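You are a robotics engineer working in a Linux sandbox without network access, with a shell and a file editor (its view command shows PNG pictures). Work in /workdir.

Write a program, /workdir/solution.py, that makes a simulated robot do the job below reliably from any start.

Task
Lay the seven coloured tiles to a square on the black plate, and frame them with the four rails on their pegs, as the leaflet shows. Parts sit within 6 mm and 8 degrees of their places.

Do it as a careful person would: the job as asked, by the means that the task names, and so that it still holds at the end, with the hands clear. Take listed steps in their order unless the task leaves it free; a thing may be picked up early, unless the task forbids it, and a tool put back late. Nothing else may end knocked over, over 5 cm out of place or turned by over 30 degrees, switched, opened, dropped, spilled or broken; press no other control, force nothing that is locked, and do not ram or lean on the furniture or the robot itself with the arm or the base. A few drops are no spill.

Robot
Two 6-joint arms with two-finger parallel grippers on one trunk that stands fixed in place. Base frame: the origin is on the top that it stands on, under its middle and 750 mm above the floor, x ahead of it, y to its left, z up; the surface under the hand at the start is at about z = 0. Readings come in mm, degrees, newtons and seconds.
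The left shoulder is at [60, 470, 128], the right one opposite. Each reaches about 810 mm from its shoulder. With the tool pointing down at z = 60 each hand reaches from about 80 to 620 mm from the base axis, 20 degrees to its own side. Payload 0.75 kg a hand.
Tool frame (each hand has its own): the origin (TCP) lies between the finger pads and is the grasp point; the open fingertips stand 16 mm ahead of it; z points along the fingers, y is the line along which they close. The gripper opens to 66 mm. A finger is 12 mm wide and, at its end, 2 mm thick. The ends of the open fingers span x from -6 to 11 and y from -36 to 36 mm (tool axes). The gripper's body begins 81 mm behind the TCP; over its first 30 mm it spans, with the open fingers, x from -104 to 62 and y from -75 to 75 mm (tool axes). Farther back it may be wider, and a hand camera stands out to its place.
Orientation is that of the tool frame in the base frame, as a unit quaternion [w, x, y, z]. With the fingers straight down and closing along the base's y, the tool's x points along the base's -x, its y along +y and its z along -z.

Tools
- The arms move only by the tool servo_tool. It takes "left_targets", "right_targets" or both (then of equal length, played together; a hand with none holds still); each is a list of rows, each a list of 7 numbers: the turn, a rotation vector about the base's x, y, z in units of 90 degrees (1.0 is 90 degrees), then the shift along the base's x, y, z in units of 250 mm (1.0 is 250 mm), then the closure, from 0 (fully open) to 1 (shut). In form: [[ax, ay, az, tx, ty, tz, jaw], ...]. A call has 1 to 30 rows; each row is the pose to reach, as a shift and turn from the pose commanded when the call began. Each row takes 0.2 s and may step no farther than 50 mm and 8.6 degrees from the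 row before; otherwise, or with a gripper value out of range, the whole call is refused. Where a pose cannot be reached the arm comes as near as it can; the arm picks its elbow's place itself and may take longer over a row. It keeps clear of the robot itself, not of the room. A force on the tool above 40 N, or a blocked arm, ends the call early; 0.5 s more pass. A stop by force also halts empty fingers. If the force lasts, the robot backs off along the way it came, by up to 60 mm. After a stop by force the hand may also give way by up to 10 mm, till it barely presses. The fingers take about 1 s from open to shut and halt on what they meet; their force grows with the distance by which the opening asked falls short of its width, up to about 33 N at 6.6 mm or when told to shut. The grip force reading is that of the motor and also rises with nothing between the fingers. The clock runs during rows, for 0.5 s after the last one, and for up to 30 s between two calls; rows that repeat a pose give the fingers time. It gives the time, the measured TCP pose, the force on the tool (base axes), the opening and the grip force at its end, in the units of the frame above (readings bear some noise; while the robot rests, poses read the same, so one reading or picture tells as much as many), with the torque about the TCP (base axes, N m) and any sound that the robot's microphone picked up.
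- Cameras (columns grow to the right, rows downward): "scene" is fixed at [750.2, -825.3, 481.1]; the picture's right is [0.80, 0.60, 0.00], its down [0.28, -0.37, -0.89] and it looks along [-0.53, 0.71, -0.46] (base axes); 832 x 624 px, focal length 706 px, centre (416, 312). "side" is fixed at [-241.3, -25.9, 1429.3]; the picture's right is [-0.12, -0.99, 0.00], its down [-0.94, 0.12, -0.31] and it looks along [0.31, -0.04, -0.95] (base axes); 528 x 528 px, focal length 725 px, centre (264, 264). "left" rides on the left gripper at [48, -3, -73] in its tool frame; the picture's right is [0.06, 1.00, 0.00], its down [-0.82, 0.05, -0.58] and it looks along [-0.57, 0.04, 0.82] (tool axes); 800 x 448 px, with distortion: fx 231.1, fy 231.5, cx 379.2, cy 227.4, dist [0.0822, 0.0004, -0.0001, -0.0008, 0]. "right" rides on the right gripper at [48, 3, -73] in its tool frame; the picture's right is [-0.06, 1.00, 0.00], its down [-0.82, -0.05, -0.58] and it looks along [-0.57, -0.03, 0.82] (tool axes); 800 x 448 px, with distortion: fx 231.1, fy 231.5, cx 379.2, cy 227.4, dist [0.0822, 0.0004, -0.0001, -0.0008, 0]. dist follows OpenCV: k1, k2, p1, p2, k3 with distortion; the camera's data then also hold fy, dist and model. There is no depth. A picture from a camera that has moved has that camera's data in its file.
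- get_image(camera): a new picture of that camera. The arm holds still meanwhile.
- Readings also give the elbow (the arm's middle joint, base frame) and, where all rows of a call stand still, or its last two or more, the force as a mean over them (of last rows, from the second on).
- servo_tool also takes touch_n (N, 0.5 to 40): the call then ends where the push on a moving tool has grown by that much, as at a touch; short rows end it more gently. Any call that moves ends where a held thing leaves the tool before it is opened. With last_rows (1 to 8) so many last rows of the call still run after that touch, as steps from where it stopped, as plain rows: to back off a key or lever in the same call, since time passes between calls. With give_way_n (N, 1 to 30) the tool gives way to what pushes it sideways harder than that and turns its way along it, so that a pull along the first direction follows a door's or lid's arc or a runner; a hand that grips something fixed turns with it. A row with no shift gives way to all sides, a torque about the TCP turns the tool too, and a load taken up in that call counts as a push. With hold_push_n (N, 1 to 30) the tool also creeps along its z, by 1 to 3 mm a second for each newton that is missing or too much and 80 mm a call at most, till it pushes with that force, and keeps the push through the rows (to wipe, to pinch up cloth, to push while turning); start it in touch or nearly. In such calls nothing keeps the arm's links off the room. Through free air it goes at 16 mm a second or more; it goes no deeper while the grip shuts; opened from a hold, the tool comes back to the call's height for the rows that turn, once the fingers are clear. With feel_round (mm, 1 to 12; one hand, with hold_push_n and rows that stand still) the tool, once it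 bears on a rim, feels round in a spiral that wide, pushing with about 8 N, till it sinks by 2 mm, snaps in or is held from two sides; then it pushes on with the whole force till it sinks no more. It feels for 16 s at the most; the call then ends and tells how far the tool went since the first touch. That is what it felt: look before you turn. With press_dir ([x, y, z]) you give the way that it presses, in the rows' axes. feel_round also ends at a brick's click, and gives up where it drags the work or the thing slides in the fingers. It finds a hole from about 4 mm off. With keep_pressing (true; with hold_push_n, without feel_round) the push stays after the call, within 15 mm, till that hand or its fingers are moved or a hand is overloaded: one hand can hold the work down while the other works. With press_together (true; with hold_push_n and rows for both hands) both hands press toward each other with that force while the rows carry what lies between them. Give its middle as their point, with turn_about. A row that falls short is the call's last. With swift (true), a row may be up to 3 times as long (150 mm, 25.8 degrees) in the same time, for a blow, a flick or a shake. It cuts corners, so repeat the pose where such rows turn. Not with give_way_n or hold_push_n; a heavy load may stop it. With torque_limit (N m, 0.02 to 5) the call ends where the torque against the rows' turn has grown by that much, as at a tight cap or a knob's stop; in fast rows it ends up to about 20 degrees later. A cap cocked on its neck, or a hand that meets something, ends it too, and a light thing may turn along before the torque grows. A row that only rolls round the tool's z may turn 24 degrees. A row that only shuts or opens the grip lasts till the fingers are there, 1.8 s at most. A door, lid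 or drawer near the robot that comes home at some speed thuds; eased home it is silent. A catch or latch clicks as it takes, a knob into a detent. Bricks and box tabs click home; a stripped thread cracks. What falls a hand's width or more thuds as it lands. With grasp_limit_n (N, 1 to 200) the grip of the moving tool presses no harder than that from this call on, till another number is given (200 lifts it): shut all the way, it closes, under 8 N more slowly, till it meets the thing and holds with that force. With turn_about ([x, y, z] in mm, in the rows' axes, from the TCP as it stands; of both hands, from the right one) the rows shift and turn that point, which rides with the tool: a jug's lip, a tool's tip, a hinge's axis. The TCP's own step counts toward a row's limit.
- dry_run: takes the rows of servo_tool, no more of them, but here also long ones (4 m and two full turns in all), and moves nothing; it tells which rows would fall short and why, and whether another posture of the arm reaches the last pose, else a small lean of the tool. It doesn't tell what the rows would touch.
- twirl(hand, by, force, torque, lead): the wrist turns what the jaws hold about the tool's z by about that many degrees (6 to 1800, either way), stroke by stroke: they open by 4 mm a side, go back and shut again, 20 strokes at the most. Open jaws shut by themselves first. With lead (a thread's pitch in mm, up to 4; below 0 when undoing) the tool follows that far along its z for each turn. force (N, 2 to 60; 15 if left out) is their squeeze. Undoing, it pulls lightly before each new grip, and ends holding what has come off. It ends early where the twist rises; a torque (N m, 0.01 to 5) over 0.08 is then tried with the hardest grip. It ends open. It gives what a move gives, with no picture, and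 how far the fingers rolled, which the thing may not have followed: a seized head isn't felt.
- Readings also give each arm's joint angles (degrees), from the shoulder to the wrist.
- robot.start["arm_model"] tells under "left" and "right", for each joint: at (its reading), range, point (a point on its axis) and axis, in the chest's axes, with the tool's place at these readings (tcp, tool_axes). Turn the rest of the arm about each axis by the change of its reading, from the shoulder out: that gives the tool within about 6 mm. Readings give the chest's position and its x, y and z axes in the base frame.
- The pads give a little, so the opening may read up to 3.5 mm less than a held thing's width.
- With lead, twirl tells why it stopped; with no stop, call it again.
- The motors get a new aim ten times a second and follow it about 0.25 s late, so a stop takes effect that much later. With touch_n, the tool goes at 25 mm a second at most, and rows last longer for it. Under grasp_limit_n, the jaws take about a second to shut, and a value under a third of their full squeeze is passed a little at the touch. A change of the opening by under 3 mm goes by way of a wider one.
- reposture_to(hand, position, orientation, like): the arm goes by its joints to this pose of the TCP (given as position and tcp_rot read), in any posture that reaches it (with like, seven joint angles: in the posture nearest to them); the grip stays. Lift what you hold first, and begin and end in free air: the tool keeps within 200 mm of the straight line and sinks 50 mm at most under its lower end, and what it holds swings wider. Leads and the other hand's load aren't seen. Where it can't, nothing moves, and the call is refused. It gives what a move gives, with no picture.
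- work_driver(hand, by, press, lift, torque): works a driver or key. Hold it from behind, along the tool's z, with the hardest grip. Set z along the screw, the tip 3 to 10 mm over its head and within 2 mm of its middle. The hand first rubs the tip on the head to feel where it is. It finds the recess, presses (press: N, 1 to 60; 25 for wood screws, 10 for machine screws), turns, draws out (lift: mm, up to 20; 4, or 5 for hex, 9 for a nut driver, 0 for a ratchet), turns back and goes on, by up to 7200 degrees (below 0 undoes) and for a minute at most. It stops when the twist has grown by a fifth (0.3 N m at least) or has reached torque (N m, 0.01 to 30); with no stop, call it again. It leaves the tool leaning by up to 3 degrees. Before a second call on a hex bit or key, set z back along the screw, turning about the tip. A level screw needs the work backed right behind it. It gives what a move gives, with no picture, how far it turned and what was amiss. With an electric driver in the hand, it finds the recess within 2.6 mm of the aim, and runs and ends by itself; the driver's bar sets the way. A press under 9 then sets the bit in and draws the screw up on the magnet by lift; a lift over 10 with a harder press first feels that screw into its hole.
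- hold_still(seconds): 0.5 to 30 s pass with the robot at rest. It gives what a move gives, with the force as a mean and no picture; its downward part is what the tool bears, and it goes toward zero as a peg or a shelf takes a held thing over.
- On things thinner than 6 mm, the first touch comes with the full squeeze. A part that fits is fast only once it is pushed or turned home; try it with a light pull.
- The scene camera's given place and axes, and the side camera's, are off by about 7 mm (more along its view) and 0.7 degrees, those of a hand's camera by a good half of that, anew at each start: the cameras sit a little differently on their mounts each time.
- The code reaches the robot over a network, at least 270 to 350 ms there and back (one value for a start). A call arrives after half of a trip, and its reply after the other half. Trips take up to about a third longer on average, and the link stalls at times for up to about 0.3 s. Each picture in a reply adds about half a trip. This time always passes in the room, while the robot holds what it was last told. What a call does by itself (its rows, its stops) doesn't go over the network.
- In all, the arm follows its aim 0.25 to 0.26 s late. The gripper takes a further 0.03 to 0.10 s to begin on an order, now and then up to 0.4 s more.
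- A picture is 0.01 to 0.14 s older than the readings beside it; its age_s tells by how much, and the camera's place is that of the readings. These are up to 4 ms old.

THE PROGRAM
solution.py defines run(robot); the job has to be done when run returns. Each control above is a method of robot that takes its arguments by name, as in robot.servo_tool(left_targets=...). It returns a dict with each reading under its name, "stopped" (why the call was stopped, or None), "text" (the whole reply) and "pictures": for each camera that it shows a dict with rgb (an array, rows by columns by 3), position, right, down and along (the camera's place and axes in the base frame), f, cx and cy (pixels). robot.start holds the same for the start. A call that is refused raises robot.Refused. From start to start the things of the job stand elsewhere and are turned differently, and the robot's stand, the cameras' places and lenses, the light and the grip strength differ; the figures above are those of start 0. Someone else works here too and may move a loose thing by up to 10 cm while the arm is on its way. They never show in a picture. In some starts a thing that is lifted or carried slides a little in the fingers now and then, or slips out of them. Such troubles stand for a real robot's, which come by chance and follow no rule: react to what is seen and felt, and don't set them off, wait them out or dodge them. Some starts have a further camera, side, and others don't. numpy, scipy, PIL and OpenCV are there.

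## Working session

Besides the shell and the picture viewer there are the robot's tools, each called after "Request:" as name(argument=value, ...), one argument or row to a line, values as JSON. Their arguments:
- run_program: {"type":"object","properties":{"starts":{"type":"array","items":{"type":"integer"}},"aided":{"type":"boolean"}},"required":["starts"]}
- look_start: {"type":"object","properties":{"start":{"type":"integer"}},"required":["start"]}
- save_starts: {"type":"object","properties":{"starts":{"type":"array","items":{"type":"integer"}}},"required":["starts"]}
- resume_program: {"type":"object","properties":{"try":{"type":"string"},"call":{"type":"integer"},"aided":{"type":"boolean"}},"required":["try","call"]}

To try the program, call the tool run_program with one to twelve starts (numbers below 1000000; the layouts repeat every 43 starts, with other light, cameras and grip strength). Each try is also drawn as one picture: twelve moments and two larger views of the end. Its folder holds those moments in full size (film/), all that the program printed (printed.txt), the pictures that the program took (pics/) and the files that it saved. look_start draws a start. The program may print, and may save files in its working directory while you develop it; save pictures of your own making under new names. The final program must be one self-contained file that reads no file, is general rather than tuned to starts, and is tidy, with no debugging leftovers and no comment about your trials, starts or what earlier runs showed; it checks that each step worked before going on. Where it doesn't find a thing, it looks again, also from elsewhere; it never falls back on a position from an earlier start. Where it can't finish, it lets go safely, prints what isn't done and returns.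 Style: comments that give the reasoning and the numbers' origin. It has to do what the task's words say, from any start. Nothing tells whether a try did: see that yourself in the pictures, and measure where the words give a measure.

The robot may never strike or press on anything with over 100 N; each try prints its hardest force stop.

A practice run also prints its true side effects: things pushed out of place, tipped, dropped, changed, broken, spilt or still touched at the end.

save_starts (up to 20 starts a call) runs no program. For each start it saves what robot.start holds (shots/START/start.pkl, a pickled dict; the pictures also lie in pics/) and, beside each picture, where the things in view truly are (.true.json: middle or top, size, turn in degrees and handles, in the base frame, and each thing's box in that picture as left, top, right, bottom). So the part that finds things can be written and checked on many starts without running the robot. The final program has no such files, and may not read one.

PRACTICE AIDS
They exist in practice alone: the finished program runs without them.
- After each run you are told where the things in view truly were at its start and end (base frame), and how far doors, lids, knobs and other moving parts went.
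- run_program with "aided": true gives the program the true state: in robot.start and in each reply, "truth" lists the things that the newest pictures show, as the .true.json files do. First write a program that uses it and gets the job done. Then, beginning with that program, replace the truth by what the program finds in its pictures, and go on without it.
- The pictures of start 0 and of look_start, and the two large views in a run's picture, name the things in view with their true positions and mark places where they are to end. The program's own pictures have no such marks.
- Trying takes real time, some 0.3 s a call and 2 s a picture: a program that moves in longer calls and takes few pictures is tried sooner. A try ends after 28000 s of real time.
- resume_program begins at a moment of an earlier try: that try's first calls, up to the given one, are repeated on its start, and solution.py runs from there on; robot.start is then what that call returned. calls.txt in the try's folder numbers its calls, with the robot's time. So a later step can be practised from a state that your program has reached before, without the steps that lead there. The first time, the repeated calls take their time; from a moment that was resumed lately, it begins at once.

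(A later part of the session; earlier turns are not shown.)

View /workdir/v/a.png

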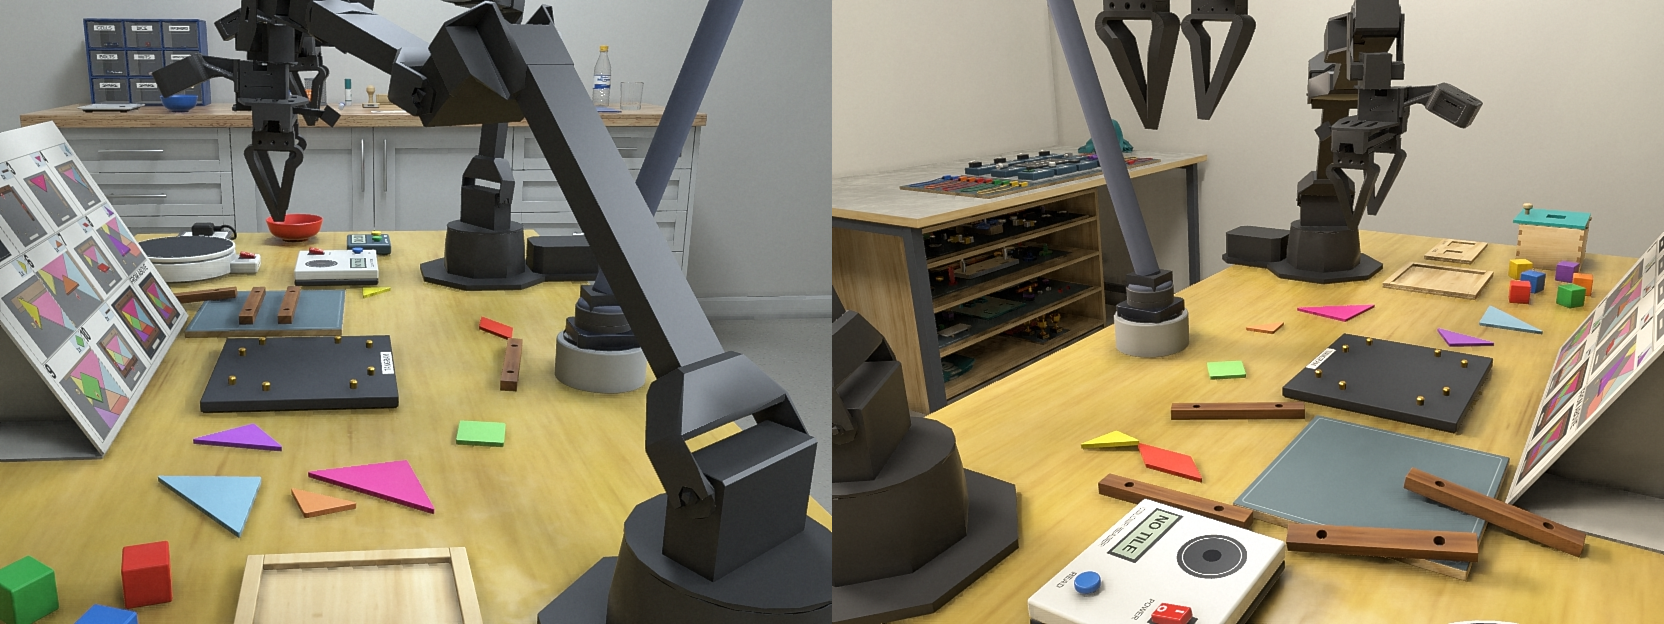

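Request:
run_program(
  starts=[3,7,13,15,18,21,23,29],
)

```text
start 3: the program ran to its end; ended at 1609 s after 676 calls; force stops 0; side effects: none; picture: runs/025_start3/film.png
truly, at the start (base frame, mm): frame rail middle [278.0, -239.0, 16.0], turned -100.0 degrees; frame rail middle [137.0, -206.0, 6.0], turned -176.0 degrees; frame rail middle [365.0, -210.0, 16.0], turned -90.0 degrees; frame rail middle [415.0, -210.0, 16.0], turned -90.0 degrees; large triangle tile middle [133.0, 272.0, 3.0], turned -59.0 degrees; large triangle tile middle [283.0, 300.0, 3.0], turned -25.0 degrees; small triangle tile middle [121.0, 0.0, 6.0], turned 127.0 degrees; small triangle tile middle [170.0, 257.0, 8.0], turned 31.0 degrees; parallelogram tile middle [155.0, -260.0, 3.0], turned -98.0 degrees; medium triangle tile middle [308.0, 177.0, 3.0], turned -94.0 degrees; square tile middle [89.0, 22.0, 3.0], turned -66.0 degrees; frame plate middle [280.0, 25.0, 11.0], turned -90.0 degrees; tangram leaflet middle [545.0, 10.0, 133.0], turned -90.0 degrees; turntable switch middle [399.0, -470.0, 27.0], turned to -12.0 degrees (shut -12.0, open 12.0); colour reader switch middle [285.0, -467.0, 33.0], turned to -12.0 degrees (shut -12.0, open 12.0); rail board middle [340.0, -210.0, 5.0], turned -90.0 degrees
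truly, at the end (base frame, mm): frame rail middle [355.0, 33.0, 20.0], turned -90.0 degrees; frame rail middle [137.0, -206.0, 6.0], turned -176.0 degrees; frame rail middle [290.0, -50.0, 20.0], turned 180.0 degrees; frame rail middle [415.0, -210.0, 16.0], turned -90.0 degrees; large triangle tile middle [342.0, 48.0, 17.0], turned -141.0 degrees; large triangle tile middle [228.0, 149.0, 3.0], turned 128.0 degrees; small triangle tile middle [121.0, 0.0, 6.0], turned 127.0 degrees; small triangle tile middle [317.0, 22.0, 22.0], turned 21.0 degrees; parallelogram tile middle [155.0, -260.0, 3.0], turned -98.0 degrees; medium triangle tile middle [308.0, 177.0, 3.0], turned -94.0 degrees; square tile middle [89.0, 22.0, 3.0], turned -66.0 degrees; colour reader switch middle [285.0, -467.0, 33.0], turned to -12.0 degrees (shut -12.0, open 12.0); read button middle [216.0, -467.0, 34.0], slid to -0.0 (shut 0.0, open 3.0); colour reader middle [250.0, -425.0, 14.0], turned -90.0 degrees; wooden cube middle [365.0, 425.0, 15.0], turned -78.0 degrees; tangram tray middle [225.0, 475.0, 5.0], turned -90.0 degrees
truly, parts that move: turntable switch turns from -12 (shut) to 12 (open) degrees: -12 at the start, -12 to -12 on the way, -12 at the end; colour reader switch turns from -12 (shut) to 12 (open) degrees: -12 at the start, -12 to -12 on the way, -12 at the end; read button slides from 0 (shut) to 3 (open) mm: -0 at the start, -0 to -0 on the way, -0 at the end; timer start button slides from 0 (shut) to 3 (open) mm: -0 at the start, -0 to -0 on the way, -0 at the end
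Looking again, since the blue tile slipped out of the fingers.
Looking again, since the blue tile left the proper place.
Looking again, since the left hand does not come down where it should.
Looking again, since the blue tile left the proper place.
Looking again, since the blue tile slipped out of the fingers.
Looking again, since the pink tile left the proper place.
Looking again, since the blue tile does not come down clear of its neighbours.
Looking again, since there is no free place for the blue tile.
Looking again, since there is no free place for the blue tile.
Looking again, since there is no free place for the blue tile.
Looking again, since there is no free place for the blue tile.
Looking again, since there is no free place for the blue tile.
Looking again, since the blue tile slipped out of the fingers.
Looking again, since the pink tile left the proper place.
Looking again, since the left hand does not come down where it should.
Looking again, since seen from close by, the pink tile needs another grasp.
Looking again, since the left hand does not come down where it should.
Looking again, since the left hand does not come down where it should.
Looking again, since seen from close by, the pink tile needs another grasp.
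Looking again, since the left hand does not come down where it should.
Looking again, since the left hand does not come down where it should.
Not in place: the pink tile, the blue tile, the yellow tile, the orange tile, the red tile, the purple tile, the green tile, a rail, a rail.

start 7: the program ran to its end; ended at 2952 s after 1244 calls; force stops 0; side effects: turntable was pushed out of place; picture: runs/025_start7/film.png
truly, at the start (base frame, mm): frame rail middle [315.0, -160.0, 16.0], turned -90.0 degrees; frame rail middle [365.0, -160.0, 16.0], turned -90.0 degrees; frame rail middle [535.0, -242.0, 6.0], turned 78.0 degrees; frame rail middle [454.0, -196.0, 16.0], turned -107.0 degrees; large triangle tile middle [141.0, 334.0, 3.0], turned 59.0 degrees; large triangle tile middle [378.0, 362.0, 3.0], turned -120.0 degrees; small triangle tile middle [136.0, 86.0, 3.0], turned -23.0 degrees; small triangle tile middle [603.0, 335.0, 3.0], turned -15.0 degrees; parallelogram tile middle [181.0, -198.0, 3.0], turned 17.0 degrees; medium triangle tile middle [322.0, 238.0, 3.0], turned -82.0 degrees; square tile middle [222.0, 222.0, 3.0], turned -3.0 degrees; frame plate middle [330.0, 75.0, 11.0], turned -90.0 degrees; rail board middle [390.0, -160.0, 5.0], turned -90.0 degrees; tangram leaflet middle [595.0, 60.0, 133.0], turned -90.0 degrees; wooden cube middle [415.0, 475.0, 15.0], turned -78.0 degrees; colour reader middle [300.0, -375.0, 14.0], turned -90.0 degrees
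truly, at the end (base frame, mm): frame rail middle [419.0, 68.0, 20.0], turned -95.0 degrees; frame rail middle [347.0, -8.0, 20.0], turned 175.0 degrees; frame rail middle [540.0, -299.0, 6.0], turned 46.0 degrees; frame rail middle [455.0, -206.0, 16.0], turned -107.0 degrees; large triangle tile middle [387.0, 67.0, 17.0], turned -153.0 degrees; large triangle tile middle [322.0, 7.0, 17.0], turned 124.0 degrees; small triangle tile middle [396.0, 147.0, 22.0], turned -100.0 degrees; small triangle tile middle [629.0, 377.0, 3.0], turned -16.0 degrees; parallelogram tile middle [181.0, -198.0, 3.0], turned 17.0 degrees; medium triangle tile middle [322.0, 238.0, 3.0], turned -82.0 degrees; square tile middle [222.0, 222.0, 3.0], turned -3.0 degrees; read button middle [257.0, -434.0, 34.0], slid to -0.0 (shut 0.0, open 3.0); colour reader switch middle [325.0, -443.0, 33.0], turned to -12.0 degrees (shut -12.0, open 12.0); colour reader middle [296.0, -397.0, 14.0], turned -98.0 degrees; timer start button middle [230.0, -539.0, 28.0], slid to -0.0 (shut 0.0, open 3.0); tangram tray middle [275.0, 525.0, 5.0], turned -90.0 degrees
truly, parts that move: read button slides from 0 (shut) to 3 (open) mm: -0 at the start, -0 to -0 on the way, -0 at the end; colour reader switch turns from -12 (shut) to 12 (open) degrees: -12 at the start, -12 to -12 on the way, -12 at the end; timer start button slides from 0 (shut) to 3 (open) mm: -0 at the start, -0 to -0 on the way, -0 at the end; timer reset button slides from 0 (shut) to 3 (open) mm: -0 at the start, -0 to -0 on the way, -0 at the end; turntable switch turns from -12 (shut) to 12 (open) degrees: -12 at the start, -12 to -12 on the way, -12 at the end; turntable plate turns from 0 (shut) to 360 (open) degrees: -4.2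 at the start, -6.9 to -4.2 on the way, -6 at the end
Looking again, since the fingers did not close on the orange tile.
Looking again, since the orange tile is no longer where it was.
Looking again, since the pink tile and the blue tile and the yellow tile and a rail and a rail left the proper place.
Looking again, since the fingers did not close on the yellow tile.
Looking again, since seen from close by, the yellow tile needs another grasp.
Looking again, since a rail is no longer where it was.
Looking again, since the fingers did not close on the yellow tile.
Looking again, since the fingers did not close on the yellow tile.
Looking again, since the yellow tile slipped out of the fingers.
Looking again, since seen from close by, the yellow tile needs another grasp.
Looking again, since a rail is no longer where it was.
Looking again, since the blue tile left the proper place.
Looking again, since the pink tile and a rail left the proper place.
Looking again, since a rail is no longer where it was.
Looking again, since seen from close by, the red tile needs another grasp.
Looking again, since a rail is no longer where it was.
Looking again, since a rail slipped out of the fingers.
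Looking again, since a rail is nowhere to be seen.
Looking again, since a rail is no longer where it was.
Looking again, since a rail is no longer where it was.
Not in place: the pink tile, the blue tile, the yellow tile, the orange tile, the red tile, the purple tile, the green tile, a rail, a rail, a rail.

start 13: the program ran to its end; ended at 3893 s after 1793 calls; force stops 0; side effects: none; picture: runs/025_start13/film.png
truly, at the start (base frame, mm): frame rail middle [124.0, -225.0, 6.0], turned -104.0 degrees; frame rail middle [315.0, -310.0, 16.0], turned -90.0 degrees; frame rail middle [366.0, -420.0, 10.0], turned -176.0 degrees; frame rail middle [415.0, -310.0, 16.0], turned -90.0 degrees; large triangle tile middle [153.0, 200.0, 3.0], turned 39.0 degrees; large triangle tile middle [418.0, 217.0, 3.0], turned 152.0 degrees; small triangle tile middle [100.0, 32.0, 3.0], turned -66.0 degrees; small triangle tile middle [186.0, 114.0, 3.0], turned -26.0 degrees; parallelogram tile middle [141.0, -355.0, 3.0], turned -65.0 degrees; medium triangle tile middle [299.0, 94.0, 3.0], turned -91.0 degrees; square tile middle [276.0, 171.0, 3.0], turned -42.0 degrees; frame plate middle [280.0, -75.0, 11.0], turned -90.0 degrees; rail board middle [340.0, -310.0, 5.0], turned -90.0 degrees; tangram leaflet middle [556.0, -84.0, 133.0], turned -90.0 degrees; colour reader middle [250.0, -525.0, 14.0], turned -90.0 degrees; colour reader switch middle [285.0, -567.0, 33.0], turned to -12.0 degrees (shut -12.0, open 12.0)
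truly, at the end (base frame, mm): frame rail middle [289.0, -149.0, 20.0], turned -180.0 degrees; frame rail middle [355.0, -190.0, 9.0], turned 180.0 degrees; frame rail middle [415.0, -289.0, 16.0], turned -90.0 degrees; frame rail middle [408.0, -495.0, 21.0], turned 90.0 degrees; large triangle tile middle [340.0, -79.0, 17.0], turned -141.0 degrees; large triangle tile middle [277.0, -136.0, 17.0], turned 129.0 degrees; small triangle tile middle [313.0, -15.0, 17.0], turned -141.0 degrees; small triangle tile middle [251.0, -78.0, 17.0], turned 141.0 degrees; parallelogram tile middle [233.0, -92.0, 17.0], turned 174.0 degrees; medium triangle tile middle [236.0, -29.0, 17.0], turned 129.0 degrees; square tile middle [280.0, -44.0, 17.0], turned -45.0 degrees; wooden cube middle [345.0, 465.0, 15.0], turned -55.0 degrees; colour reader middle [250.0, -525.0, 14.0], turned -90.0 degrees; colour reader switch middle [285.0, -567.0, 33.0], turned to -12.0 degrees (shut -12.0, open 12.0); read button middle [216.0, -567.0, 34.0], slid to -0.0 (shut 0.0, open 3.0); posting box lid middle [372.0, 605.0, 84.0], turned to -0.0 degrees (shut 0.0, open 105.0)
truly, parts that move: colour reader switch turns from -12 (shut) to 12 (open) degrees: -12 at the start, -12 to -12 on the way, -12 at the end; posting box lid turns from 0 (shut) to 105 (open) degrees: -0 at the start, -0 to -0 on the way, -0 at the end; read button slides from 0 (shut) to 3 (open) mm: -0 at the start, -0 to -0 on the way, -0 at the end; turntable switch turns from -12 (shut) to 12 (open) degrees: -12 at the start, -12 to 12 on the way, 12 at the end; turntable plate turns from 0 (shut) to 360 (open) degrees: -0 at the start, -12.4 to -0 on the way, -12.4 at the end
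Looking again, since the blue tile slipped out of the fingers.
Looking again, since seen from close by, the yellow tile needs another grasp.
Looking again, since seen from close by, the yellow tile needs another grasp.
Looking again, since the fingers did not close on the yellow tile.
Looking again, since the right hand was stopped on its way down: stopped in row 5 (right hand): the held thing left the tool; the commanded pose is now the measured one.
Looking again, since the yellow tile slipped out of the fingers.
Looking again, since the orange tile slipped out of the fingers.
Looking again, since the orange tile slipped out of the fingers.
Looking again, since seen from close by, a rail needs another grasp.
Looking again, since a rail slipped out of the fingers.
Looking again, since a rail slipped out of the fingers.
Looking again, since the pink tile and the blue tile and the yellow tile and the orange tile and the red tile and the purple tile and the green tile and a rail and a rail and a rail and a rail left the proper place.
Looking again, since a rail slipped out of the fingers.
Looking again, since the right hand was stopped on its way down: stopped in row 13 (right hand): the held thing left the tool; the commanded pose is now the measured one.
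Looking again, since a rail slipped out of the fingers.
Looking again, since the fingers did not close on a rail.
Looking again, since a rail is no longer where it was.
Looking again, since a rail left the proper place.
Looking again, since a rail is no longer where it was.
Looking again, since a rail is no longer where it was.
Looking again, since seen from close by, a rail needs another grasp.
Looking again, since a rail does not go onto its pegs.
Looking again, since a rail does not go onto its pegs.
Looking again, since a rail left the proper place.
Looking again, since a rail left the proper place.
Looking again, since a rail slipped out of the fingers.
Looking again, since a rail is no longer where it was.
Looking again, since a rail does not go onto its pegs.
Looking again, since a rail left the proper place.
Looking again, since a rail left the proper place.
Not in place: the pink tile, the blue tile, the yellow tile, the orange tile, the red tile, the purple tile, the green tile, a rail, a rail, a rail, a rail.

start 15: the program ran to its end; ended at 2015 s after 882 calls; force stops 0; side effects: none; picture: runs/025_start15/film.png
truly, at the start (base frame, mm): frame rail middle [93.0, -36.0, 6.0], turned 77.0 degrees; frame rail middle [362.0, -262.0, 16.0], turned -91.0 degrees; frame rail middle [412.0, -263.0, 16.0], turned -91.0 degrees; frame rail middle [514.0, -314.0, 13.0], turned -1.0 degrees; large triangle tile middle [266.0, 246.0, 3.0], turned -85.0 degrees; large triangle tile middle [402.0, 258.0, 3.0], turned -101.0 degrees; small triangle tile middle [240.0, -361.0, 3.0], turned -96.0 degrees; small triangle tile middle [301.0, 260.0, 3.0], turned -78.0 degrees; parallelogram tile middle [88.0, -177.0, 3.0], turned -154.0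 degrees; medium triangle tile middle [377.0, 136.0, 3.0], turned -111.0 degrees; square tile middle [156.0, 144.0, 3.0], turned 78.0 degrees; frame plate middle [330.0, -25.0, 11.0], turned -90.0 degrees; tangram leaflet middle [595.0, -40.0, 133.0], turned -90.0 degrees; rail board middle [387.0, -262.0, 5.0], turned -91.0 degrees; colour reader middle [300.0, -475.0, 14.0], turned -90.0 degrees; colour reader switch middle [335.0, -517.0, 33.0], turned to -12.0 degrees (shut -12.0, open 12.0)
truly, at the end (base frame, mm): frame rail middle [256.0, -36.0, 20.0], turned 90.0 degrees; frame rail middle [403.0, -16.0, 20.0], turned 91.0 degrees; frame rail middle [339.0, -99.0, 20.0], turned -179.0 degrees; frame rail middle [320.0, 47.0, 20.0], turned 0.0 degrees; large triangle tile middle [391.0, -29.0, 17.0], turned -141.0 degrees; large triangle tile middle [329.0, -87.0, 17.0], turned 129.0 degrees; small triangle tile middle [363.0, 35.0, 17.0], turned -141.0 degrees; small triangle tile middle [301.0, -26.0, 17.0], turned -141.0 degrees; parallelogram tile middle [284.0, -43.0, 17.0], turned 174.0 degrees; medium triangle tile middle [286.0, 18.0, 17.0], turned 129.0 degrees; square tile middle [331.0, 4.0, 17.0], turned 136.0 degrees; read button middle [266.0, -517.0, 34.0], slid to -0.0 (shut 0.0, open 3.0); colour reader middle [300.0, -475.0, 14.0], turned -90.0 degrees; colour reader switch middle [335.0, -517.0, 33.0], turned to -12.0 degrees (shut -12.0, open 12.0); tangram tray middle [275.0, 425.0, 5.0], turned -90.0 degrees; wooden cube middle [425.0, 445.0, 15.0], turned -110.0 degrees
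truly, parts that move: colour reader switch turns from -12 (shut) to 12 (open) degrees: -12 at the start, -12 to -12 on the way, -12 at the end; read button slides from 0 (shut) to 3 (open) mm: -0 at the start, -0 to -0 on the way, -0 at the end; turntable switch turns from -12 (shut) to 12 (open) degrees: -12 at the start, -12 to -12 on the way, -12 at the end; turntable plate turns from 0 (shut) to 360 (open) degrees: -0 at the start, -0 to -0 on the way, -0 at the end
Looking again, since the yellow tile has slid too far in the fingers.
Looking again, since a rail does not go onto its pegs.
The square is laid and framed.

start 18: the program ran to its end; ended at 2583 s after 1092 calls; force stops 1, the hardest at 46 N; side effects: none; picture: runs/025_start18/film.png
truly, at the start (base frame, mm): frame rail middle [383.0, -91.0, 9.0], turned 178.0 degrees; frame rail middle [359.0, -203.0, 16.0], turned -91.0 degrees; frame rail middle [409.0, -204.0, 16.0], turned -91.0 degrees; frame rail middle [478.0, -303.0, 16.0], turned -55.0 degrees; large triangle tile middle [199.0, 306.0, 3.0], turned 47.0 degrees; large triangle tile middle [524.0, 337.0, 3.0], turned -135.0 degrees; small triangle tile middle [123.0, -183.0, 3.0], turned 57.0 degrees; small triangle tile middle [207.0, 176.0, 3.0], turned 35.0 degrees; parallelogram tile middle [213.0, -279.0, 3.0], turned -106.0 degrees; medium triangle tile middle [337.0, 187.0, 3.0], turned -86.0 degrees; square tile middle [79.0, 137.0, 3.0], turned 56.0 degrees; frame plate middle [330.0, 25.0, 11.0], turned -90.0 degrees; tangram leaflet middle [595.0, 10.0, 133.0], turned -90.0 degrees; rail board middle [384.0, -204.0, 5.0], turned -91.0 degrees; colour reader middle [300.0, -425.0, 14.0],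 turned -90.0 degrees; wooden cube middle [415.0, 425.0, 15.0], turned -78.0 degrees
truly, at the end (base frame, mm): frame rail middle [383.0, -94.0, 9.0], turned 179.0 degrees; frame rail middle [493.0, -196.0, 16.0], turned -86.0 degrees; frame rail middle [332.0, -38.0, 20.0], turned 178.0 degrees; frame rail middle [429.0, -187.0, 19.0], turned -97.0 degrees; large triangle tile middle [386.0, 33.0, 17.0], turned -144.0 degrees; large triangle tile middle [321.0, -21.0, 17.0], turned 126.0 degrees; small triangle tile middle [362.0, 98.0, 17.0], turned -143.0 degrees; small triangle tile middle [294.0, 38.0, 17.0], turned -144.0 degrees; parallelogram tile middle [275.0, 21.0, 17.0], turned 171.0 degrees; medium triangle tile middle [283.0, 86.0, 17.0], turned 126.0 degrees; square tile middle [328.0, 70.0, 17.0], turned 132.0 degrees; read button middle [266.0, -467.0, 34.0], slid to -0.0 (shut 0.0, open 3.0); colour reader switch middle [335.0, -467.0, 33.0], turned to -12.0 degrees (shut -12.0, open 12.0); colour reader middle [300.0, -425.0, 14.0], turned -90.0 degrees; tangram tray middle [275.0, 475.0, 5.0], turned -90.0 degrees; wooden cube middle [415.0, 425.0, 15.0], turned -78.0 degrees
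truly, parts that move: read button slides from 0 (shut) to 3 (open) mm: -0 at the start, -0 to -0 on the way, -0 at the end; colour reader switch turns from -12 (shut) to 12 (open) degrees: -12 at the start, -12 to -12 on the way, -12 at the end; timer start button slides from 0 (shut) to 3 (open) mm: -0 at the start, -0 to -0 on the way, -0 at the end; turntable switch turns from -12 (shut) to 12 (open) degrees: -12 at the start, -12 to -12 on the way, -12 at the end; turntable plate turns from 0 (shut) to 360 (open) degrees: -0 at the start, -0 to -0 on the way, -0 at the end
Looking again, since a rail left the proper place.
Looking again, since a rail left the proper place.
Looking again, since the pink tile does not lie flat.
Looking again, since the pink tile is no longer where it was.
Looking again, since the left hand was stopped on its way down: stopped in row 5 (left hand): the held thing left the tool; the commanded pose is now the measured one.
Looking again, since the green tile slipped out of the fingers.
Looking again, since the left hand did not get where it should: stopped in row 3 (left hand): the force on the tool passed its limit at 46 N (the readings are from after the stop); the commanded pose is now the measured one.
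Looking again, since the pink tile and the yellow tile and the orange tile and the red tile and the purple tile and the green tile and a rail and a rail left the proper place.
Looking again, since the right hand was stopped on its way down: stopped in row 6 (right hand): the held thing left the tool; the commanded pose is now the measured one.
Looking again, since a rail slipped out of the fingers.
Looking again, since the fingers did not close on a rail.
Looking again, since a rail left the proper place.
Looking again, since the right hand was stopped on its way down: stopped in row 7 (right hand): the held thing left the tool; the commanded pose is now the measured one.
Looking again, since a rail slipped out of the fingers.
Looking again, since a rail slipped out of the fingers.
Looking again, since a rail is no longer where it was.
Looking again, since a rail is no longer where it was.
Looking again, since a rail is no longer where it was.
Looking again, since a rail is no longer where it was.
Looking again, since a rail is no longer where it was.
Looking again, since a rail is no longer where it was.
Not in place: the pink tile, the yellow tile, the orange tile, the red tile, the purple tile, the green tile, a rail, a rail, a rail, a rail.

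start 21: the program ran to its end; ended at 1956 s after 822 calls; force stops 1, the hardest at 40 N; side effects: none; picture: runs/025_start21/film.png
truly, at the start (base frame, mm): frame rail middle [275.0, -113.0, 14.0], turned -3.0 degrees; frame rail middle [149.0, 52.0, 6.0], turned -99.0 degrees; frame rail middle [395.0, -98.0, 16.0], turned -79.0 degrees; frame rail middle [473.0, -197.0, 16.0], turned -70.0 degrees; large triangle tile middle [215.0, 417.0, 3.0], turned -119.0 degrees; large triangle tile middle [425.0, 407.0, 3.0], turned 140.0 degrees; small triangle tile middle [207.0, -183.0, 3.0], turned -19.0 degrees; small triangle tile middle [230.0, 284.0, 3.0], turned 33.0 degrees; parallelogram tile middle [109.0, -145.0, 3.0], turned 32.0 degrees; medium triangle tile middle [343.0, 281.0, 3.0], turned -87.0 degrees; square tile middle [166.0, 196.0, 3.0], turned -73.0 degrees; rail board middle [390.0, -110.0, 5.0], turned -90.0 degrees; frame plate middle [330.0, 125.0, 11.0], turned -90.0 degrees; tangram leaflet middle [605.0, 123.0, 133.0], turned -90.0 degrees; colour reader middle [300.0, -325.0, 14.0], turned -90.0 degrees; colour reader switch middle [335.0, -367.0, 33.0], turned to -12.0 degrees (shut -12.0, open 12.0)
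truly, at the end (base frame, mm): frame rail middle [275.0, -112.0, 14.0], turned -6.0 degrees; frame rail middle [403.0, 134.0, 20.0], turned -90.0 degrees; frame rail middle [339.0, 52.0, 20.0], turned 180.0 degrees; frame rail middle [473.0, -197.0, 16.0], turned -70.0 degrees; large triangle tile middle [181.0, 450.0, 3.0], turned -118.0 degrees; large triangle tile middle [425.0, 407.0, 3.0], turned 140.0 degrees; small triangle tile middle [207.0, -183.0, 3.0], turned -19.0 degrees; small triangle tile middle [230.0, 284.0, 3.0], turned 33.0 degrees; parallelogram tile middle [109.0, -145.0, 3.0], turned 32.0 degrees; medium triangle tile middle [343.0, 281.0, 3.0], turned -87.0 degrees; square tile middle [166.0, 196.0, 3.0], turned -73.0 degrees; read button middle [266.0, -367.0, 34.0], slid to -0.0 (shut 0.0, open 3.0); timer start button middle [230.0, -489.0, 28.0], slid to -0.0 (shut 0.0, open 3.0); colour reader switch middle [335.0, -367.0, 33.0], turned to -12.0 degrees (shut -12.0, open 12.0); timer reset button middle [230.0, -533.0, 28.0], slid to -0.0 (shut 0.0, open 3.0); puzzle timer middle [245.0, -510.0, 11.0], turned -90.0 degrees
truly, parts that move: colour reader switch turns from -12 (shut) to 12 (open) degrees: -12 at the start, -12 to -12 on the way, -12 at the end; read button slides from 0 (shut) to 3 (open) mm: -0 at the start, -0 to -0 on the way, -0 at the end; timer start button slides from 0 (shut) to 3 (open) mm: -0 at the start, -0 to -0 on the way, -0 at the end; timer reset button slides from 0 (shut) to 3 (open) mm: -0 at the start, -0 to -0 on the way, -0 at the end; turntable switch turns from -12 (shut) to 12 (open) degrees: -12 at the start, -12 to -12 on the way, -12 at the end; turntable plate turns from 0 (shut) to 360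 (open) degrees: -0 at the start, -0 to -0 on the way, -0 at the end
Looking again, since a rail is no longer where it was.
Looking again, since the fingers did not close on the pink tile.
Looking again, since the pink tile is no longer where it was.
Looking again, since the fingers did not close on the pink tile.
Looking again, since the fingers did not close on the pink tile.
Looking again, since the pink tile is no longer where it was.
Looking again, since the pink tile is no longer where it was.
Looking again, since the pink tile is no longer where it was.
Looking again, since the pink tile is no longer where it was.
Looking again, since the pink tile is no longer where it was.
Not in place: the pink tile, the blue tile, the yellow tile, the orange tile, the red tile, the purple tile, the green tile, a rail, a rail.

start 23: the program ran to its end; ended at 2664 s after 1097 calls; force stops 1, the hardest at 50 N; side effects: none; picture: runs/025_start23/film.png
truly, at the start (base frame, mm): frame rail middle [241.0, -322.0, 6.0], turned -178.0 degrees; frame rail middle [423.0, -308.0, 15.0], turned -166.0 degrees; frame rail middle [492.0, -224.0, 16.0], turned -2.0 degrees; frame rail middle [207.0, -139.0, 6.0], turned 28.0 degrees; large triangle tile middle [173.0, 255.0, 3.0], turned -17.0 degrees; large triangle tile middle [426.0, 319.0, 3.0], turned -95.0 degrees; small triangle tile middle [125.0, -262.0, 5.0], turned 64.0 degrees; small triangle tile middle [109.0, 130.0, 3.0], turned 178.0 degrees; parallelogram tile middle [196.0, -261.0, 3.0], turned -95.0 degrees; medium triangle tile middle [369.0, 198.0, 3.0], turned -112.0 degrees; square tile middle [136.0, -38.0, 3.0], turned -55.0 degrees; frame plate middle [330.0, 25.0,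 11.0], turned -90.0 degrees; rail board middle [390.0, -210.0, 5.0], turned -90.0 degrees; tangram leaflet middle [595.0, 10.0, 133.0], turned -90.0 degrees; read button middle [266.0, -467.0, 34.0], slid to -0.0 (shut 0.0, open 3.0); colour reader middle [300.0, -425.0, 14.0], turned -90.0 degrees
truly, at the end (base frame, mm): frame rail middle [467.0, -192.0, 16.0], turned -90.0 degrees; frame rail middle [434.0, -157.0, 18.0], turned -90.0 degrees; frame rail middle [220.0, -184.0, 6.0], turned -90.0 degrees; frame rail middle [410.0, 4.0, 20.0], turned 92.0 degrees; large triangle tile middle [398.0, -4.0, 17.0], turned -139.0 degrees; large triangle tile middle [331.0, -58.0, 17.0], turned 130.0 degrees; small triangle tile middle [368.0, 58.0, 17.0], turned -139.0 degrees; small triangle tile middle [302.0, 1.0, 17.0], turned -140.0 degrees; parallelogram tile middle [285.0, -17.0, 17.0], turned 175.0 degrees; medium triangle tile middle [286.0, 44.0, 17.0], turned 130.0 degrees; square tile middle [136.0, -38.0, 3.0], turned -55.0 degrees; read button middle [266.0, -467.0, 34.0], slid to -0.0 (shut 0.0, open 3.0); colour reader switch middle [335.0, -467.0, 33.0], turned to -12.0 degrees (shut -12.0, open 12.0); colour reader middle [300.0, -425.0, 14.0], turned -90.0 degrees; tangram tray middle [275.0, 475.0, 5.0], turned -90.0 degrees; wooden cube middle [415.0, 425.0, 15.0], turned -78.0 degrees
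truly, parts that move: read button slides from 0 (shut) to 3 (open) mm: -0 at the start, -0 to -0 on the way, -0 at the end; colour reader switch turns from -12 (shut) to 12 (open) degrees: -12 at the start, -12 to -12 on the way, -12 at the end; timer start button slides from 0 (shut) to 3 (open) mm: -0 at the start, -0 to -0 on the way, -0 at the end; turntable switch turns from -12 (shut) to 12 (open) degrees: -12 at the start, -12 to -12 on the way, -12 at the end; turntable plate turns from 0 (shut) to 360 (open) degrees: -0 at the start, -0 to -0 on the way, -0 at the end
Looking again, since the left hand did not get where it should: None.
Looking again, since the pink tile and the blue tile and the yellow tile and the orange tile and the red tile and the purple tile and a rail and a rail left the proper place.
Looking again, since a rail has slid too far in the fingers.
Looking again, since a rail left the proper place.
Looking again, since a rail and a rail left the proper place.
Looking again, since a rail left the proper place.
Looking again, since the left hand does not come down where it should.
Looking again, since the right hand does not come down where it should.
Looking again, since the left hand does not come down where it should.
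Looking again, since the right hand does not come down where it should.
Looking again, since the right hand does not come down where it should.
Looking again, since the left hand does not come down where it should.
Looking again, since the left hand does not come down where it should.
Looking again, since the left hand does not come down where it should.
Looking again, since the right hand does not come down where it should.
Looking again, since the right hand does not come down where it should.
Looking again, since the left hand does not come down where it should.
Not in place: the pink tile, the blue tile, the yellow tile, the orange tile, the red tile, the purple tile, the green tile, a rail, a rail, a rail, a rail.

start 29: the program ran to its end; ended at 1306 s after 598 calls; force stops 0; side effects: none; picture: runs/025_start29/film.png
truly, at the start (base frame, mm): frame rail middle [146.0, 84.0, 6.0], turned -84.0 degrees; frame rail middle [322.0, -245.0, 16.0], turned 18.0 degrees; frame rail middle [415.0, -160.0, 16.0], turned -90.0 degrees; frame rail middle [465.0, -160.0, 16.0], turned -90.0 degrees; large triangle tile middle [262.0, 382.0, 3.0], turned -85.0 degrees; large triangle tile middle [456.0, 366.0, 3.0], turned 132.0 degrees; small triangle tile middle [202.0, -254.0, 3.0], turned 132.0 degrees; small triangle tile middle [236.0, 284.0, 5.0], turned 94.0 degrees; parallelogram tile middle [181.0, -110.0, 3.0], turned -50.0 degrees; medium triangle tile middle [356.0, 231.0, 3.0], turned -98.0 degrees; square tile middle [232.0, 245.0, 3.0], turned -13.0 degrees; rail board middle [390.0, -160.0, 5.0], turned -90.0 degrees; frame plate middle [330.0, 75.0, 11.0], turned -90.0 degrees; wooden cube middle [415.0, 475.0, 15.0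], turned -78.0 degrees; tangram leaflet middle [603.0, 62.0, 133.0], turned -90.0 degrees; wooden cube middle [490.0, 490.0, 15.0], turned -40.0 degrees
truly, at the end (base frame, mm): frame rail middle [404.0, 83.0, 20.0], turned -90.0 degrees; frame rail middle [340.0, 1.0, 20.0], turned 0.0 degrees; frame rail middle [322.0, 147.0, 20.0], turned 0.0 degrees; frame rail middle [257.0, 65.0, 20.0], turned -90.0 degrees; large triangle tile middle [391.0, 70.0, 17.0], turned -141.0 degrees; large triangle tile middle [329.0, 13.0, 17.0], turned 129.0 degrees; small triangle tile middle [364.0, 133.0, 17.0], turned -141.0 degrees; small triangle tile middle [302.0, 74.0, 17.0], turned -141.0 degrees; parallelogram tile middle [284.0, 57.0, 17.0], turned -6.0 degrees; medium triangle tile middle [288.0, 120.0, 17.0], turned 129.0 degrees; square tile middle [331.0, 104.0, 17.0], turned -45.0 degrees; read button middle [266.0, -417.0, 34.0], slid to -0.0 (shut 0.0, open 3.0); colour reader switch middle [335.0, -417.0, 33.0], turned to -12.0 degrees (shut -12.0, open 12.0); colour reader middle [300.0, -375.0, 14.0], turned -90.0 degrees; timer start button middle [230.0, -539.0, 28.0], slid to -0.0 (shut 0.0, open 3.0); tangram tray middle [275.0, 525.0, 5.0], turned -90.0 degrees
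truly, parts that move: read button slides from 0 (shut) to 3 (open) mm: -0 at the start, -0 to -0 on the way, -0 at the end; colour reader switch turns from -12 (shut) to 12 (open) degrees: -12 at the start, -12 to -12 on the way, -12 at the end; turntable switch turns from -12 (shut) to 12 (open) degrees: -12 at the start, -12 to -12 on the way, -12 at the end; timer start button slides from 0 (shut) to 3 (open) mm: -0 at the start, -0 to -0 on the way, -0 at the end; turntable plate turns from 0 (shut) to 360 (open) degrees: -0 at the start, -0 to -0 on the way, -0 at the end
The square is laid and framed.
```

```bash
cd /workdir; for s in 3 7 13 15 18 21 23 29; do tail -1 runs/025_start$s/notes.txt; done; cat dev/nt.sh; cat dev/show.py; cat dev/v.py; dev/nt.sh 025_start23 0 2000 "^XXX" 170 | grep -n -E "TROUBLE" | head -5
```

```text
[676] real 1710.59 cpu 88.0
[1244] real 3164.78 cpu 309.37
[1793] real 4188.63 cpu 323.88
[882] real 2346.8 cpu 123.16
[1092] real 2806.48 cpu 240.44
[822] real 1982.17 cpu 159.4
[1097] real 2747.29 cpu 265.14
[598] real 1457.9 cpu 98.06
#!/bin/bash
# usage: nt.sh run from to [pattern to drop]
awk -v a=$2 -v b=$3 '{n=substr($1,2)+0; if(n>=a&&n<=b)print}' /workdir/runs/$1/notes.txt | grep -v -E "${4:-^$}" | cut -c1-${5:-150}
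# usage: show.py run i j k ...  (call numbers of pictures; negative = from the end)
from u import *
L=log(sys.argv[1]);P=[i for i,e in enumerate(L) if e[0]=='get_image']
idx=[P[int(a)] if int(a)<0 else min(P,key=lambda p:abs(p-int(a))) for a in sys.argv[2:]];print(idx)
sheet([pic(L[i])['rgb'][:330,130:630] for i in idx],min(3,len(idx)),1)
from d0 import *
import lib
exec(open('dev/x5.py').read())
def state(run,call=None):
    K=pickle.load(open(f'runs/{run}/keep.pkl','rb'))['states']
    c=max(k for k in K if call is None or k<=call) if call is None or min(K)<=call else min(K)
    return restore(K[c],None)
def vshot(L,job,i): return shot(L,{a.name:a for a in job.arms},i)
def crop(sh,draws,c,half=110,k=2):
    im=cv2.resize(sh.rgb,None,fx=k,fy=k,interpolation=cv2.INTER_CUBIC)
    for p,T in draws: draw(im,sh,p,T,k=k)
    cs,_=cv2.findContours(cv2.resize(sh.clear,None,fx=k,fy=k),cv2.RETR_LIST,cv2.CHAIN_APPROX_NONE);cv2.drawContours(im,cs,-1,(0,255,255),1)
    return cv2.getRectSubPix(im,(2*half*k,2*half*k),(c[0]*k,c[1]*k))
806:[414] TROUBLE the left hand did not get where it should: None
1032:[468] TROUBLE the pink tile and the blue tile and the yellow tile and the orange tile and the red tile and the purple tile and a rail and a rail left the proper place
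1267:[619] TROUBLE a rail has slid too far in the fingers
1322:[659] TROUBLE a rail left the proper place
1538:[819] TROUBLE a rail and a rail left the proper place
```

```bash
cd /workdir && dev/nt.sh 025_start23 385 470 "laid|measure|staging" 170
```

```text
[385]   land [ 0.08  0.69 -0.28] force [-0.8  1.1 -2. ]
[387]   closed 43.1 43.71
[389]   held purple [-0.45 -1.17 -0.85  0.11 -0.09 -0.24] 1.0 1.0 gap 43.1
[390] move left [272.25  80.08  61.65] -134.46 1 miss [1.43 0.02 0.18] None
[391]   held purple [-1.46 -2.81 -2.41  0.39 -0.37 -0.15] 0.98 0.98 gap 43.1
[391]   plate [323.87  28.4 ] [ 0.   -0.   -0.04 -0.01 -0.    0.  ] 52 64
[393]   held purple [-1.57 -2.77 -2.33  0.46 -0.49 -0.19] 1.0 1.0 gap 43.1
[393]   plate [323.87  28.4 ] [ 0.36  0.06 -0.04 -0.01 -0.    0.05] 28 39
[394]   rehearse [ 0.05  0.11 -0.55]
[395]   land [0.17 0.06 0.08] room 2.25 2.29 [-2.92  3.15  1.3   0.06] force [-0.4  0.5 -1.4]
[396]   release 1.5 tips [-48.85  53.44  19.48]
[397]   released 47.1 tips [-48.85  53.34  19.68]
[399] move left [308.87  28.4  105.  ] 0.0 1 miss [-1.87 -0.97 -1.57] None
[400]   plate [323.87  28.4 ] [-0.8   0.26 -0.01 -0.    0.1   0.02] 100 98
[402] move left [338.87  28.4  105.  ] 180.0 1 miss [ 0.67 -0.54  0.24] None
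[403]   plate [323.87  28.4 ] [-0.95 -0.45  0.12 -0.03  0.04 -0.08] 83 77
[403]   inspected pink [ 0.65 -0.81  1.04 -0.18] 0.09 False
[403]   inspected blue [ 1.26 -0.93  0.97 -0.04] 0.05 False
[403]   inspected yellow [ 0.53  0.31  0.68 -0.43] 0.03 False
[403]   inspected orange [-2.37  0.26  0.84 -0.02] 0.02 False
[403]   inspected red [-3.43 -1.72  1.04  0.65] 0.03 False
[403]   inspected purple [-1.21  5.43  1.02  0.05] 0.02 False
[403]   inspected rail [ 0.35 -0.31  0.7  -0.09] 0.03 False
[403]   inspected rail [-0.39 -0.32  0.63  0.02] 0.01 False
[403] KEPT
[403] nudge purple 0 left 1.62 0.0 at -6.0 from [-1.21  5.43  1.02  0.05]
[404] move left [283.24 103.12  61.6 ] -179.72 1 miss [ 1.06 -0.22  2.12] None
[405]   plate [323.87  28.4 ] [ 0.   -0.07 -0.01  0.    0.   -0.04] 12 22
[406] move left [323.87  43.4  170.  ] -90.0 1 miss [ 0.45  1.17 -2.47] None
[407]   plate [322.72  27.86] [-0.   -0.   -0.07 -0.02 -0.05 -0.  ] 72 66
[407] find plate [322.49 131.29] 0.21 31 83
[408] move left [308.87  28.4  170.  ] 0.0 1 miss [-2.08 -0.94  0.78] None
[409]   plate [322.72  27.86] [ 0.05  0.99 -0.06  0.05  0.06  0.02] 93 88
[409] find plate [ 384.68 -205.61] 0.21 28 65
[411] move left [338.87  28.4  170.  ] 180.0 1 miss [ 0.28  0.52 -0.11] None
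[412]   plate [322.72  27.86] [-0.34 -0.03  0.22  0.01  0.03 -0.04] 90 89
[412] find plate [ 384.23 -207.66] 0.04 47 74
[413] move left [ 343.92 -132.77   61.51] -179.96 1 miss [-33.8   96.25 -41.99] None
[414] TROUBLE the left hand did not get where it should: None
[418] move left [270. 440. 210.] -45.0 1 miss [-1.5   0.48 -5.16] None
[419] move right [ 369.23 -207.66  105.  ] 0.0 1 miss [ 2.66 -0.2  -1.72] None
[420]   plate [ 386.83 -201.51] [ 0.    0.   -0.3   0.04 -0.03 -0.  ] 41 79
[421] move right [ 371.83 -201.51  170.  ] 0.0 1 miss [-1.52  0.83  0.91] None
[422]   plate [ 386.83 -201.51] [-0.07 -0.15 -0.46  0.02 -0.02 -0.04] 42 90
[422] find plate [ 382.34 -181.26] 2.07 44 120
[423] move right [ 386.83 -216.51  170.  ] 90.0 1 miss [ 2.26 -0.04 -1.88] None
[424]   plate [ 385.19 -198.1 ] [-0.    0.   -0.59  0.04 -0.02  0.  ] 50 89
[424] find plate [ 384.91 -197.96] 2.26 55 103
[426] move right [ 386.83 -186.51  170.  ] -90.0 1 miss [-3.32 -1.03  0.  ] None
[427]   plate [ 384.75 -199.19] [ 0.    0.   -0.54 -0.02 -0.    0.  ] 35 64
[427] find plate [ 384.76 -189.67] -1.16 28 89
[429] move right [ 401.83 -201.51  170.  ] 180.0 1 miss [ 0.15 -0.76  0.61] None
[430]   plate [ 387.47 -197.82] [ 0.    0.    0.06 -0.02 -0.02 -0.  ] 46 75
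[430] find plate [ 387.45 -179.7 ] 0.47 39 98
[431] move right [ 384.23 -222.66  105.  ] 90.0 1 miss [ 0.64 -0.14  0.32] None
[432]   plate [ 385.23 -197.46] [ 0.    0.   -1.01  0.06 -0.    0.  ] 56 81
[433] move right [ 370.23 -197.46  170.  ] 0.0 1 miss [-0.79  0.94  1.37] None
[434]   plate [ 383.92 -199.86] [-0.    0.   -0.18  0.01 -0.02  0.  ] 34 90
[434] find plate [ 382.84 -181.46] 1.97 45 121
[435] move right [ 385.23 -212.46  170.  ] 90.0 1 miss [ 0.45  0.27 -1.45] None
[436]   plate [ 384.44 -198.11] [ 0.    0.   -0.58  0.04  0.01 -0.  ] 49 89
[436] find plate [ 384.46 -198.06] 2.19 54 94
[438] move right [ 385.23 -182.46  170.  ] -90.0 1 miss [-1.04  0.17 -0.97] None
[439]   plate [ 384.49 -198.98] [ 0.    0.   -0.57 -0.03 -0.   -0.  ] 33 67
[439] find plate [ 384.53 -189.74] -1.14 28 90
[441] move right [ 400.23 -197.46  170.  ] 180.0 1 miss [ 0.13  0.2  -0.09] None
[442]   plate [ 387.4  -197.72] [ 0.    0.   -0.11 -0.02 -0.02 -0.  ] 45 76
[442] find plate [ 387.32 -179.74] 0.58 38 91
[444] move right [ 384.23 -192.66  105.  ] -90.0 1 miss [0.46 0.13 0.87] None
[445]   plate [ 384.87 -199.68] [ 0.    0.   -0.59 -0.02  0.    0.  ] 24 51
[446] move right [ 369.87 -199.68  170.  ] 0.0 1 miss [ 0.56 -0.39  1.18] None
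[447]   plate [ 386.84 -201.79] [ 0.   -0.   -0.34  0.01 -0.02  0.  ] 39 90
[447] find plate [ 383.09 -181.19] 2.03 45 120
[448] move right [ 384.87 -214.68  170.  ] 90.0 1 miss [0.69 0.45 1.08] None
[449]   plate [ 384.41 -199.57] [-0.    0.   -0.02  0.01 -0.04 -0.  ] 48 89
[449] find plate [ 384.58 -198.5 ] 2.2 53 96
[451] move right [ 384.87 -184.68  170.  ] -90.0 1 miss [-2.29 -0.14 -3.3 ] None
[452]   plate [ 384.56 -199.25] [ 0.    0.   -0.52 -0.03 -0.   -0.  ] 36 65
[452] find plate [ 384.54 -189.17] -1.06 29 89
[454] move right [ 399.87 -199.68  170.  ] 180.0 1 miss [ 0.75 -1.56  0.91] None
[455]   plate [ 387.58 -197.66] [ 0.   -0.   -0.04 -0.02 -0.03  0.  ] 46 75
[455] find plate [ 387.45 -179.6 ] 0.57 36 93
[456] move right [ 399.23 -207.66  105.  ] 180.0 1 miss [ 0.61  0.72 -1.54] None
[457]   plate [ 388.53 -197.55] [-0.   -0.    0.2  -0.03 -0.02  0.  ] 39 60
[459] move right [ 373.53 -197.55  170.  ] 0.0 1 miss [ 0.23 -0.61  2.62] None
[460]   plate [ 384.45 -200.11] [ 0.    0.   -0.2   0.   -0.01 -0.  ] 35 90
[460] find plate [252.2   72.64] -36.58 5 41
[461] move right [ 388.53 -212.55  170.  ] 90.0 1 miss [-0.65  0.36  0.54] None
[462]   plate [ 384.65 -198.08] [ 0.    0.   -0.62  0.04  0.    0.  ] 53 92
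[462] find plate [ 384.7 -198. ] 2.28 52 101
[464] move right [ 388.53 -182.55  170.  ] -90.0 1 miss [-0.24  0.65 -2.65] None
[465]   plate [ 384.74 -198.78] [ 0.    0.   -0.53 -0.02 -0.    0.  ] 34 63
[465] find plate [ 384.75 -187.03] -1.1 28 90
[467] move right [ 403.53 -197.55  170.  ] 180.0 1 miss [-0.32 -0.76  1.08] None
[468]   plate [ 387.35 -197.69] [ 0.   -0.    0.03 -0.02 -0.02  0.  ] 46 75
[468] find plate [ 387.3  -179.56] 0.46 38 94
[468]   inspected pink [ 0.17 -0.82  0.01  0.26] 0.06 True
[468]   inspected blue [ 1.04 -0.97 -0.04 -0.14] 0.06 True
[468]   inspected yellow [ 0.46  0.41  0.08 -0.44] 0.01 True
[468]   inspected orange [-2.44  0.15  0.02  0.17] 0.02 True
[468]   inspected red [-2.04 -0.06 -0.03  0.5 ] 0.03 True
[468]   inspected purple [-1.5   5.54  0.08  0.21] 0.02 True
[468]   inspected rail [ 0.39 -0.35 -0.07  0.05] 0.05 True
[468]   inspected rail [-0.46 -0.67  0.12  0.02] 0.05 True
[468] TROUBLE the pink tile and the blue tile and the yellow tile and the orange tile and the red tile and the purple tile and a rail and a rail left the proper place
```

```bash
cd /workdir && sed -n '405,420p' runs/025_start23/calls.txt | cut -c1-200; cat dev/cl.py
```

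```text
405 872.5 s get_image
406 876.2 s servo_tool
407 876.5 s get_image
408 880.5 s servo_tool
409 880.8 s get_image
410 886.1 s servo_tool
411 888.3 s servo_tool
412 888.6 s get_image
413 891.1 s servo_tool
414 892.7 s servo_tool
415 894.4 s servo_tool
416 896.3 s servo_tool
417 901.1 s servo_tool
418 902.5 s servo_tool
419 904.7 s servo_tool
420 905.0 s get_image
from u import *
L=log(sys.argv[1]);arm=sys.argv[2]
for i in range(int(sys.argv[3]),int(sys.argv[4])+1):
    n,k,r=L[i]
    if n=='servo_tool':
        rows=np.array(k.get(arm+'_targets',[[0]*7]))
        print(i,len(rows),'last',rows[-1]*[90,90,90,250,250,250,1],'t',r['clock'],'pos',r[arm+'_position'],'F',r[arm+'_wrist_force'],'gap',r[arm+'_finger_gap'],r[arm+'_grip_force'],r['stopped'],r.get('sound',''))
    else: print(i,n)
```

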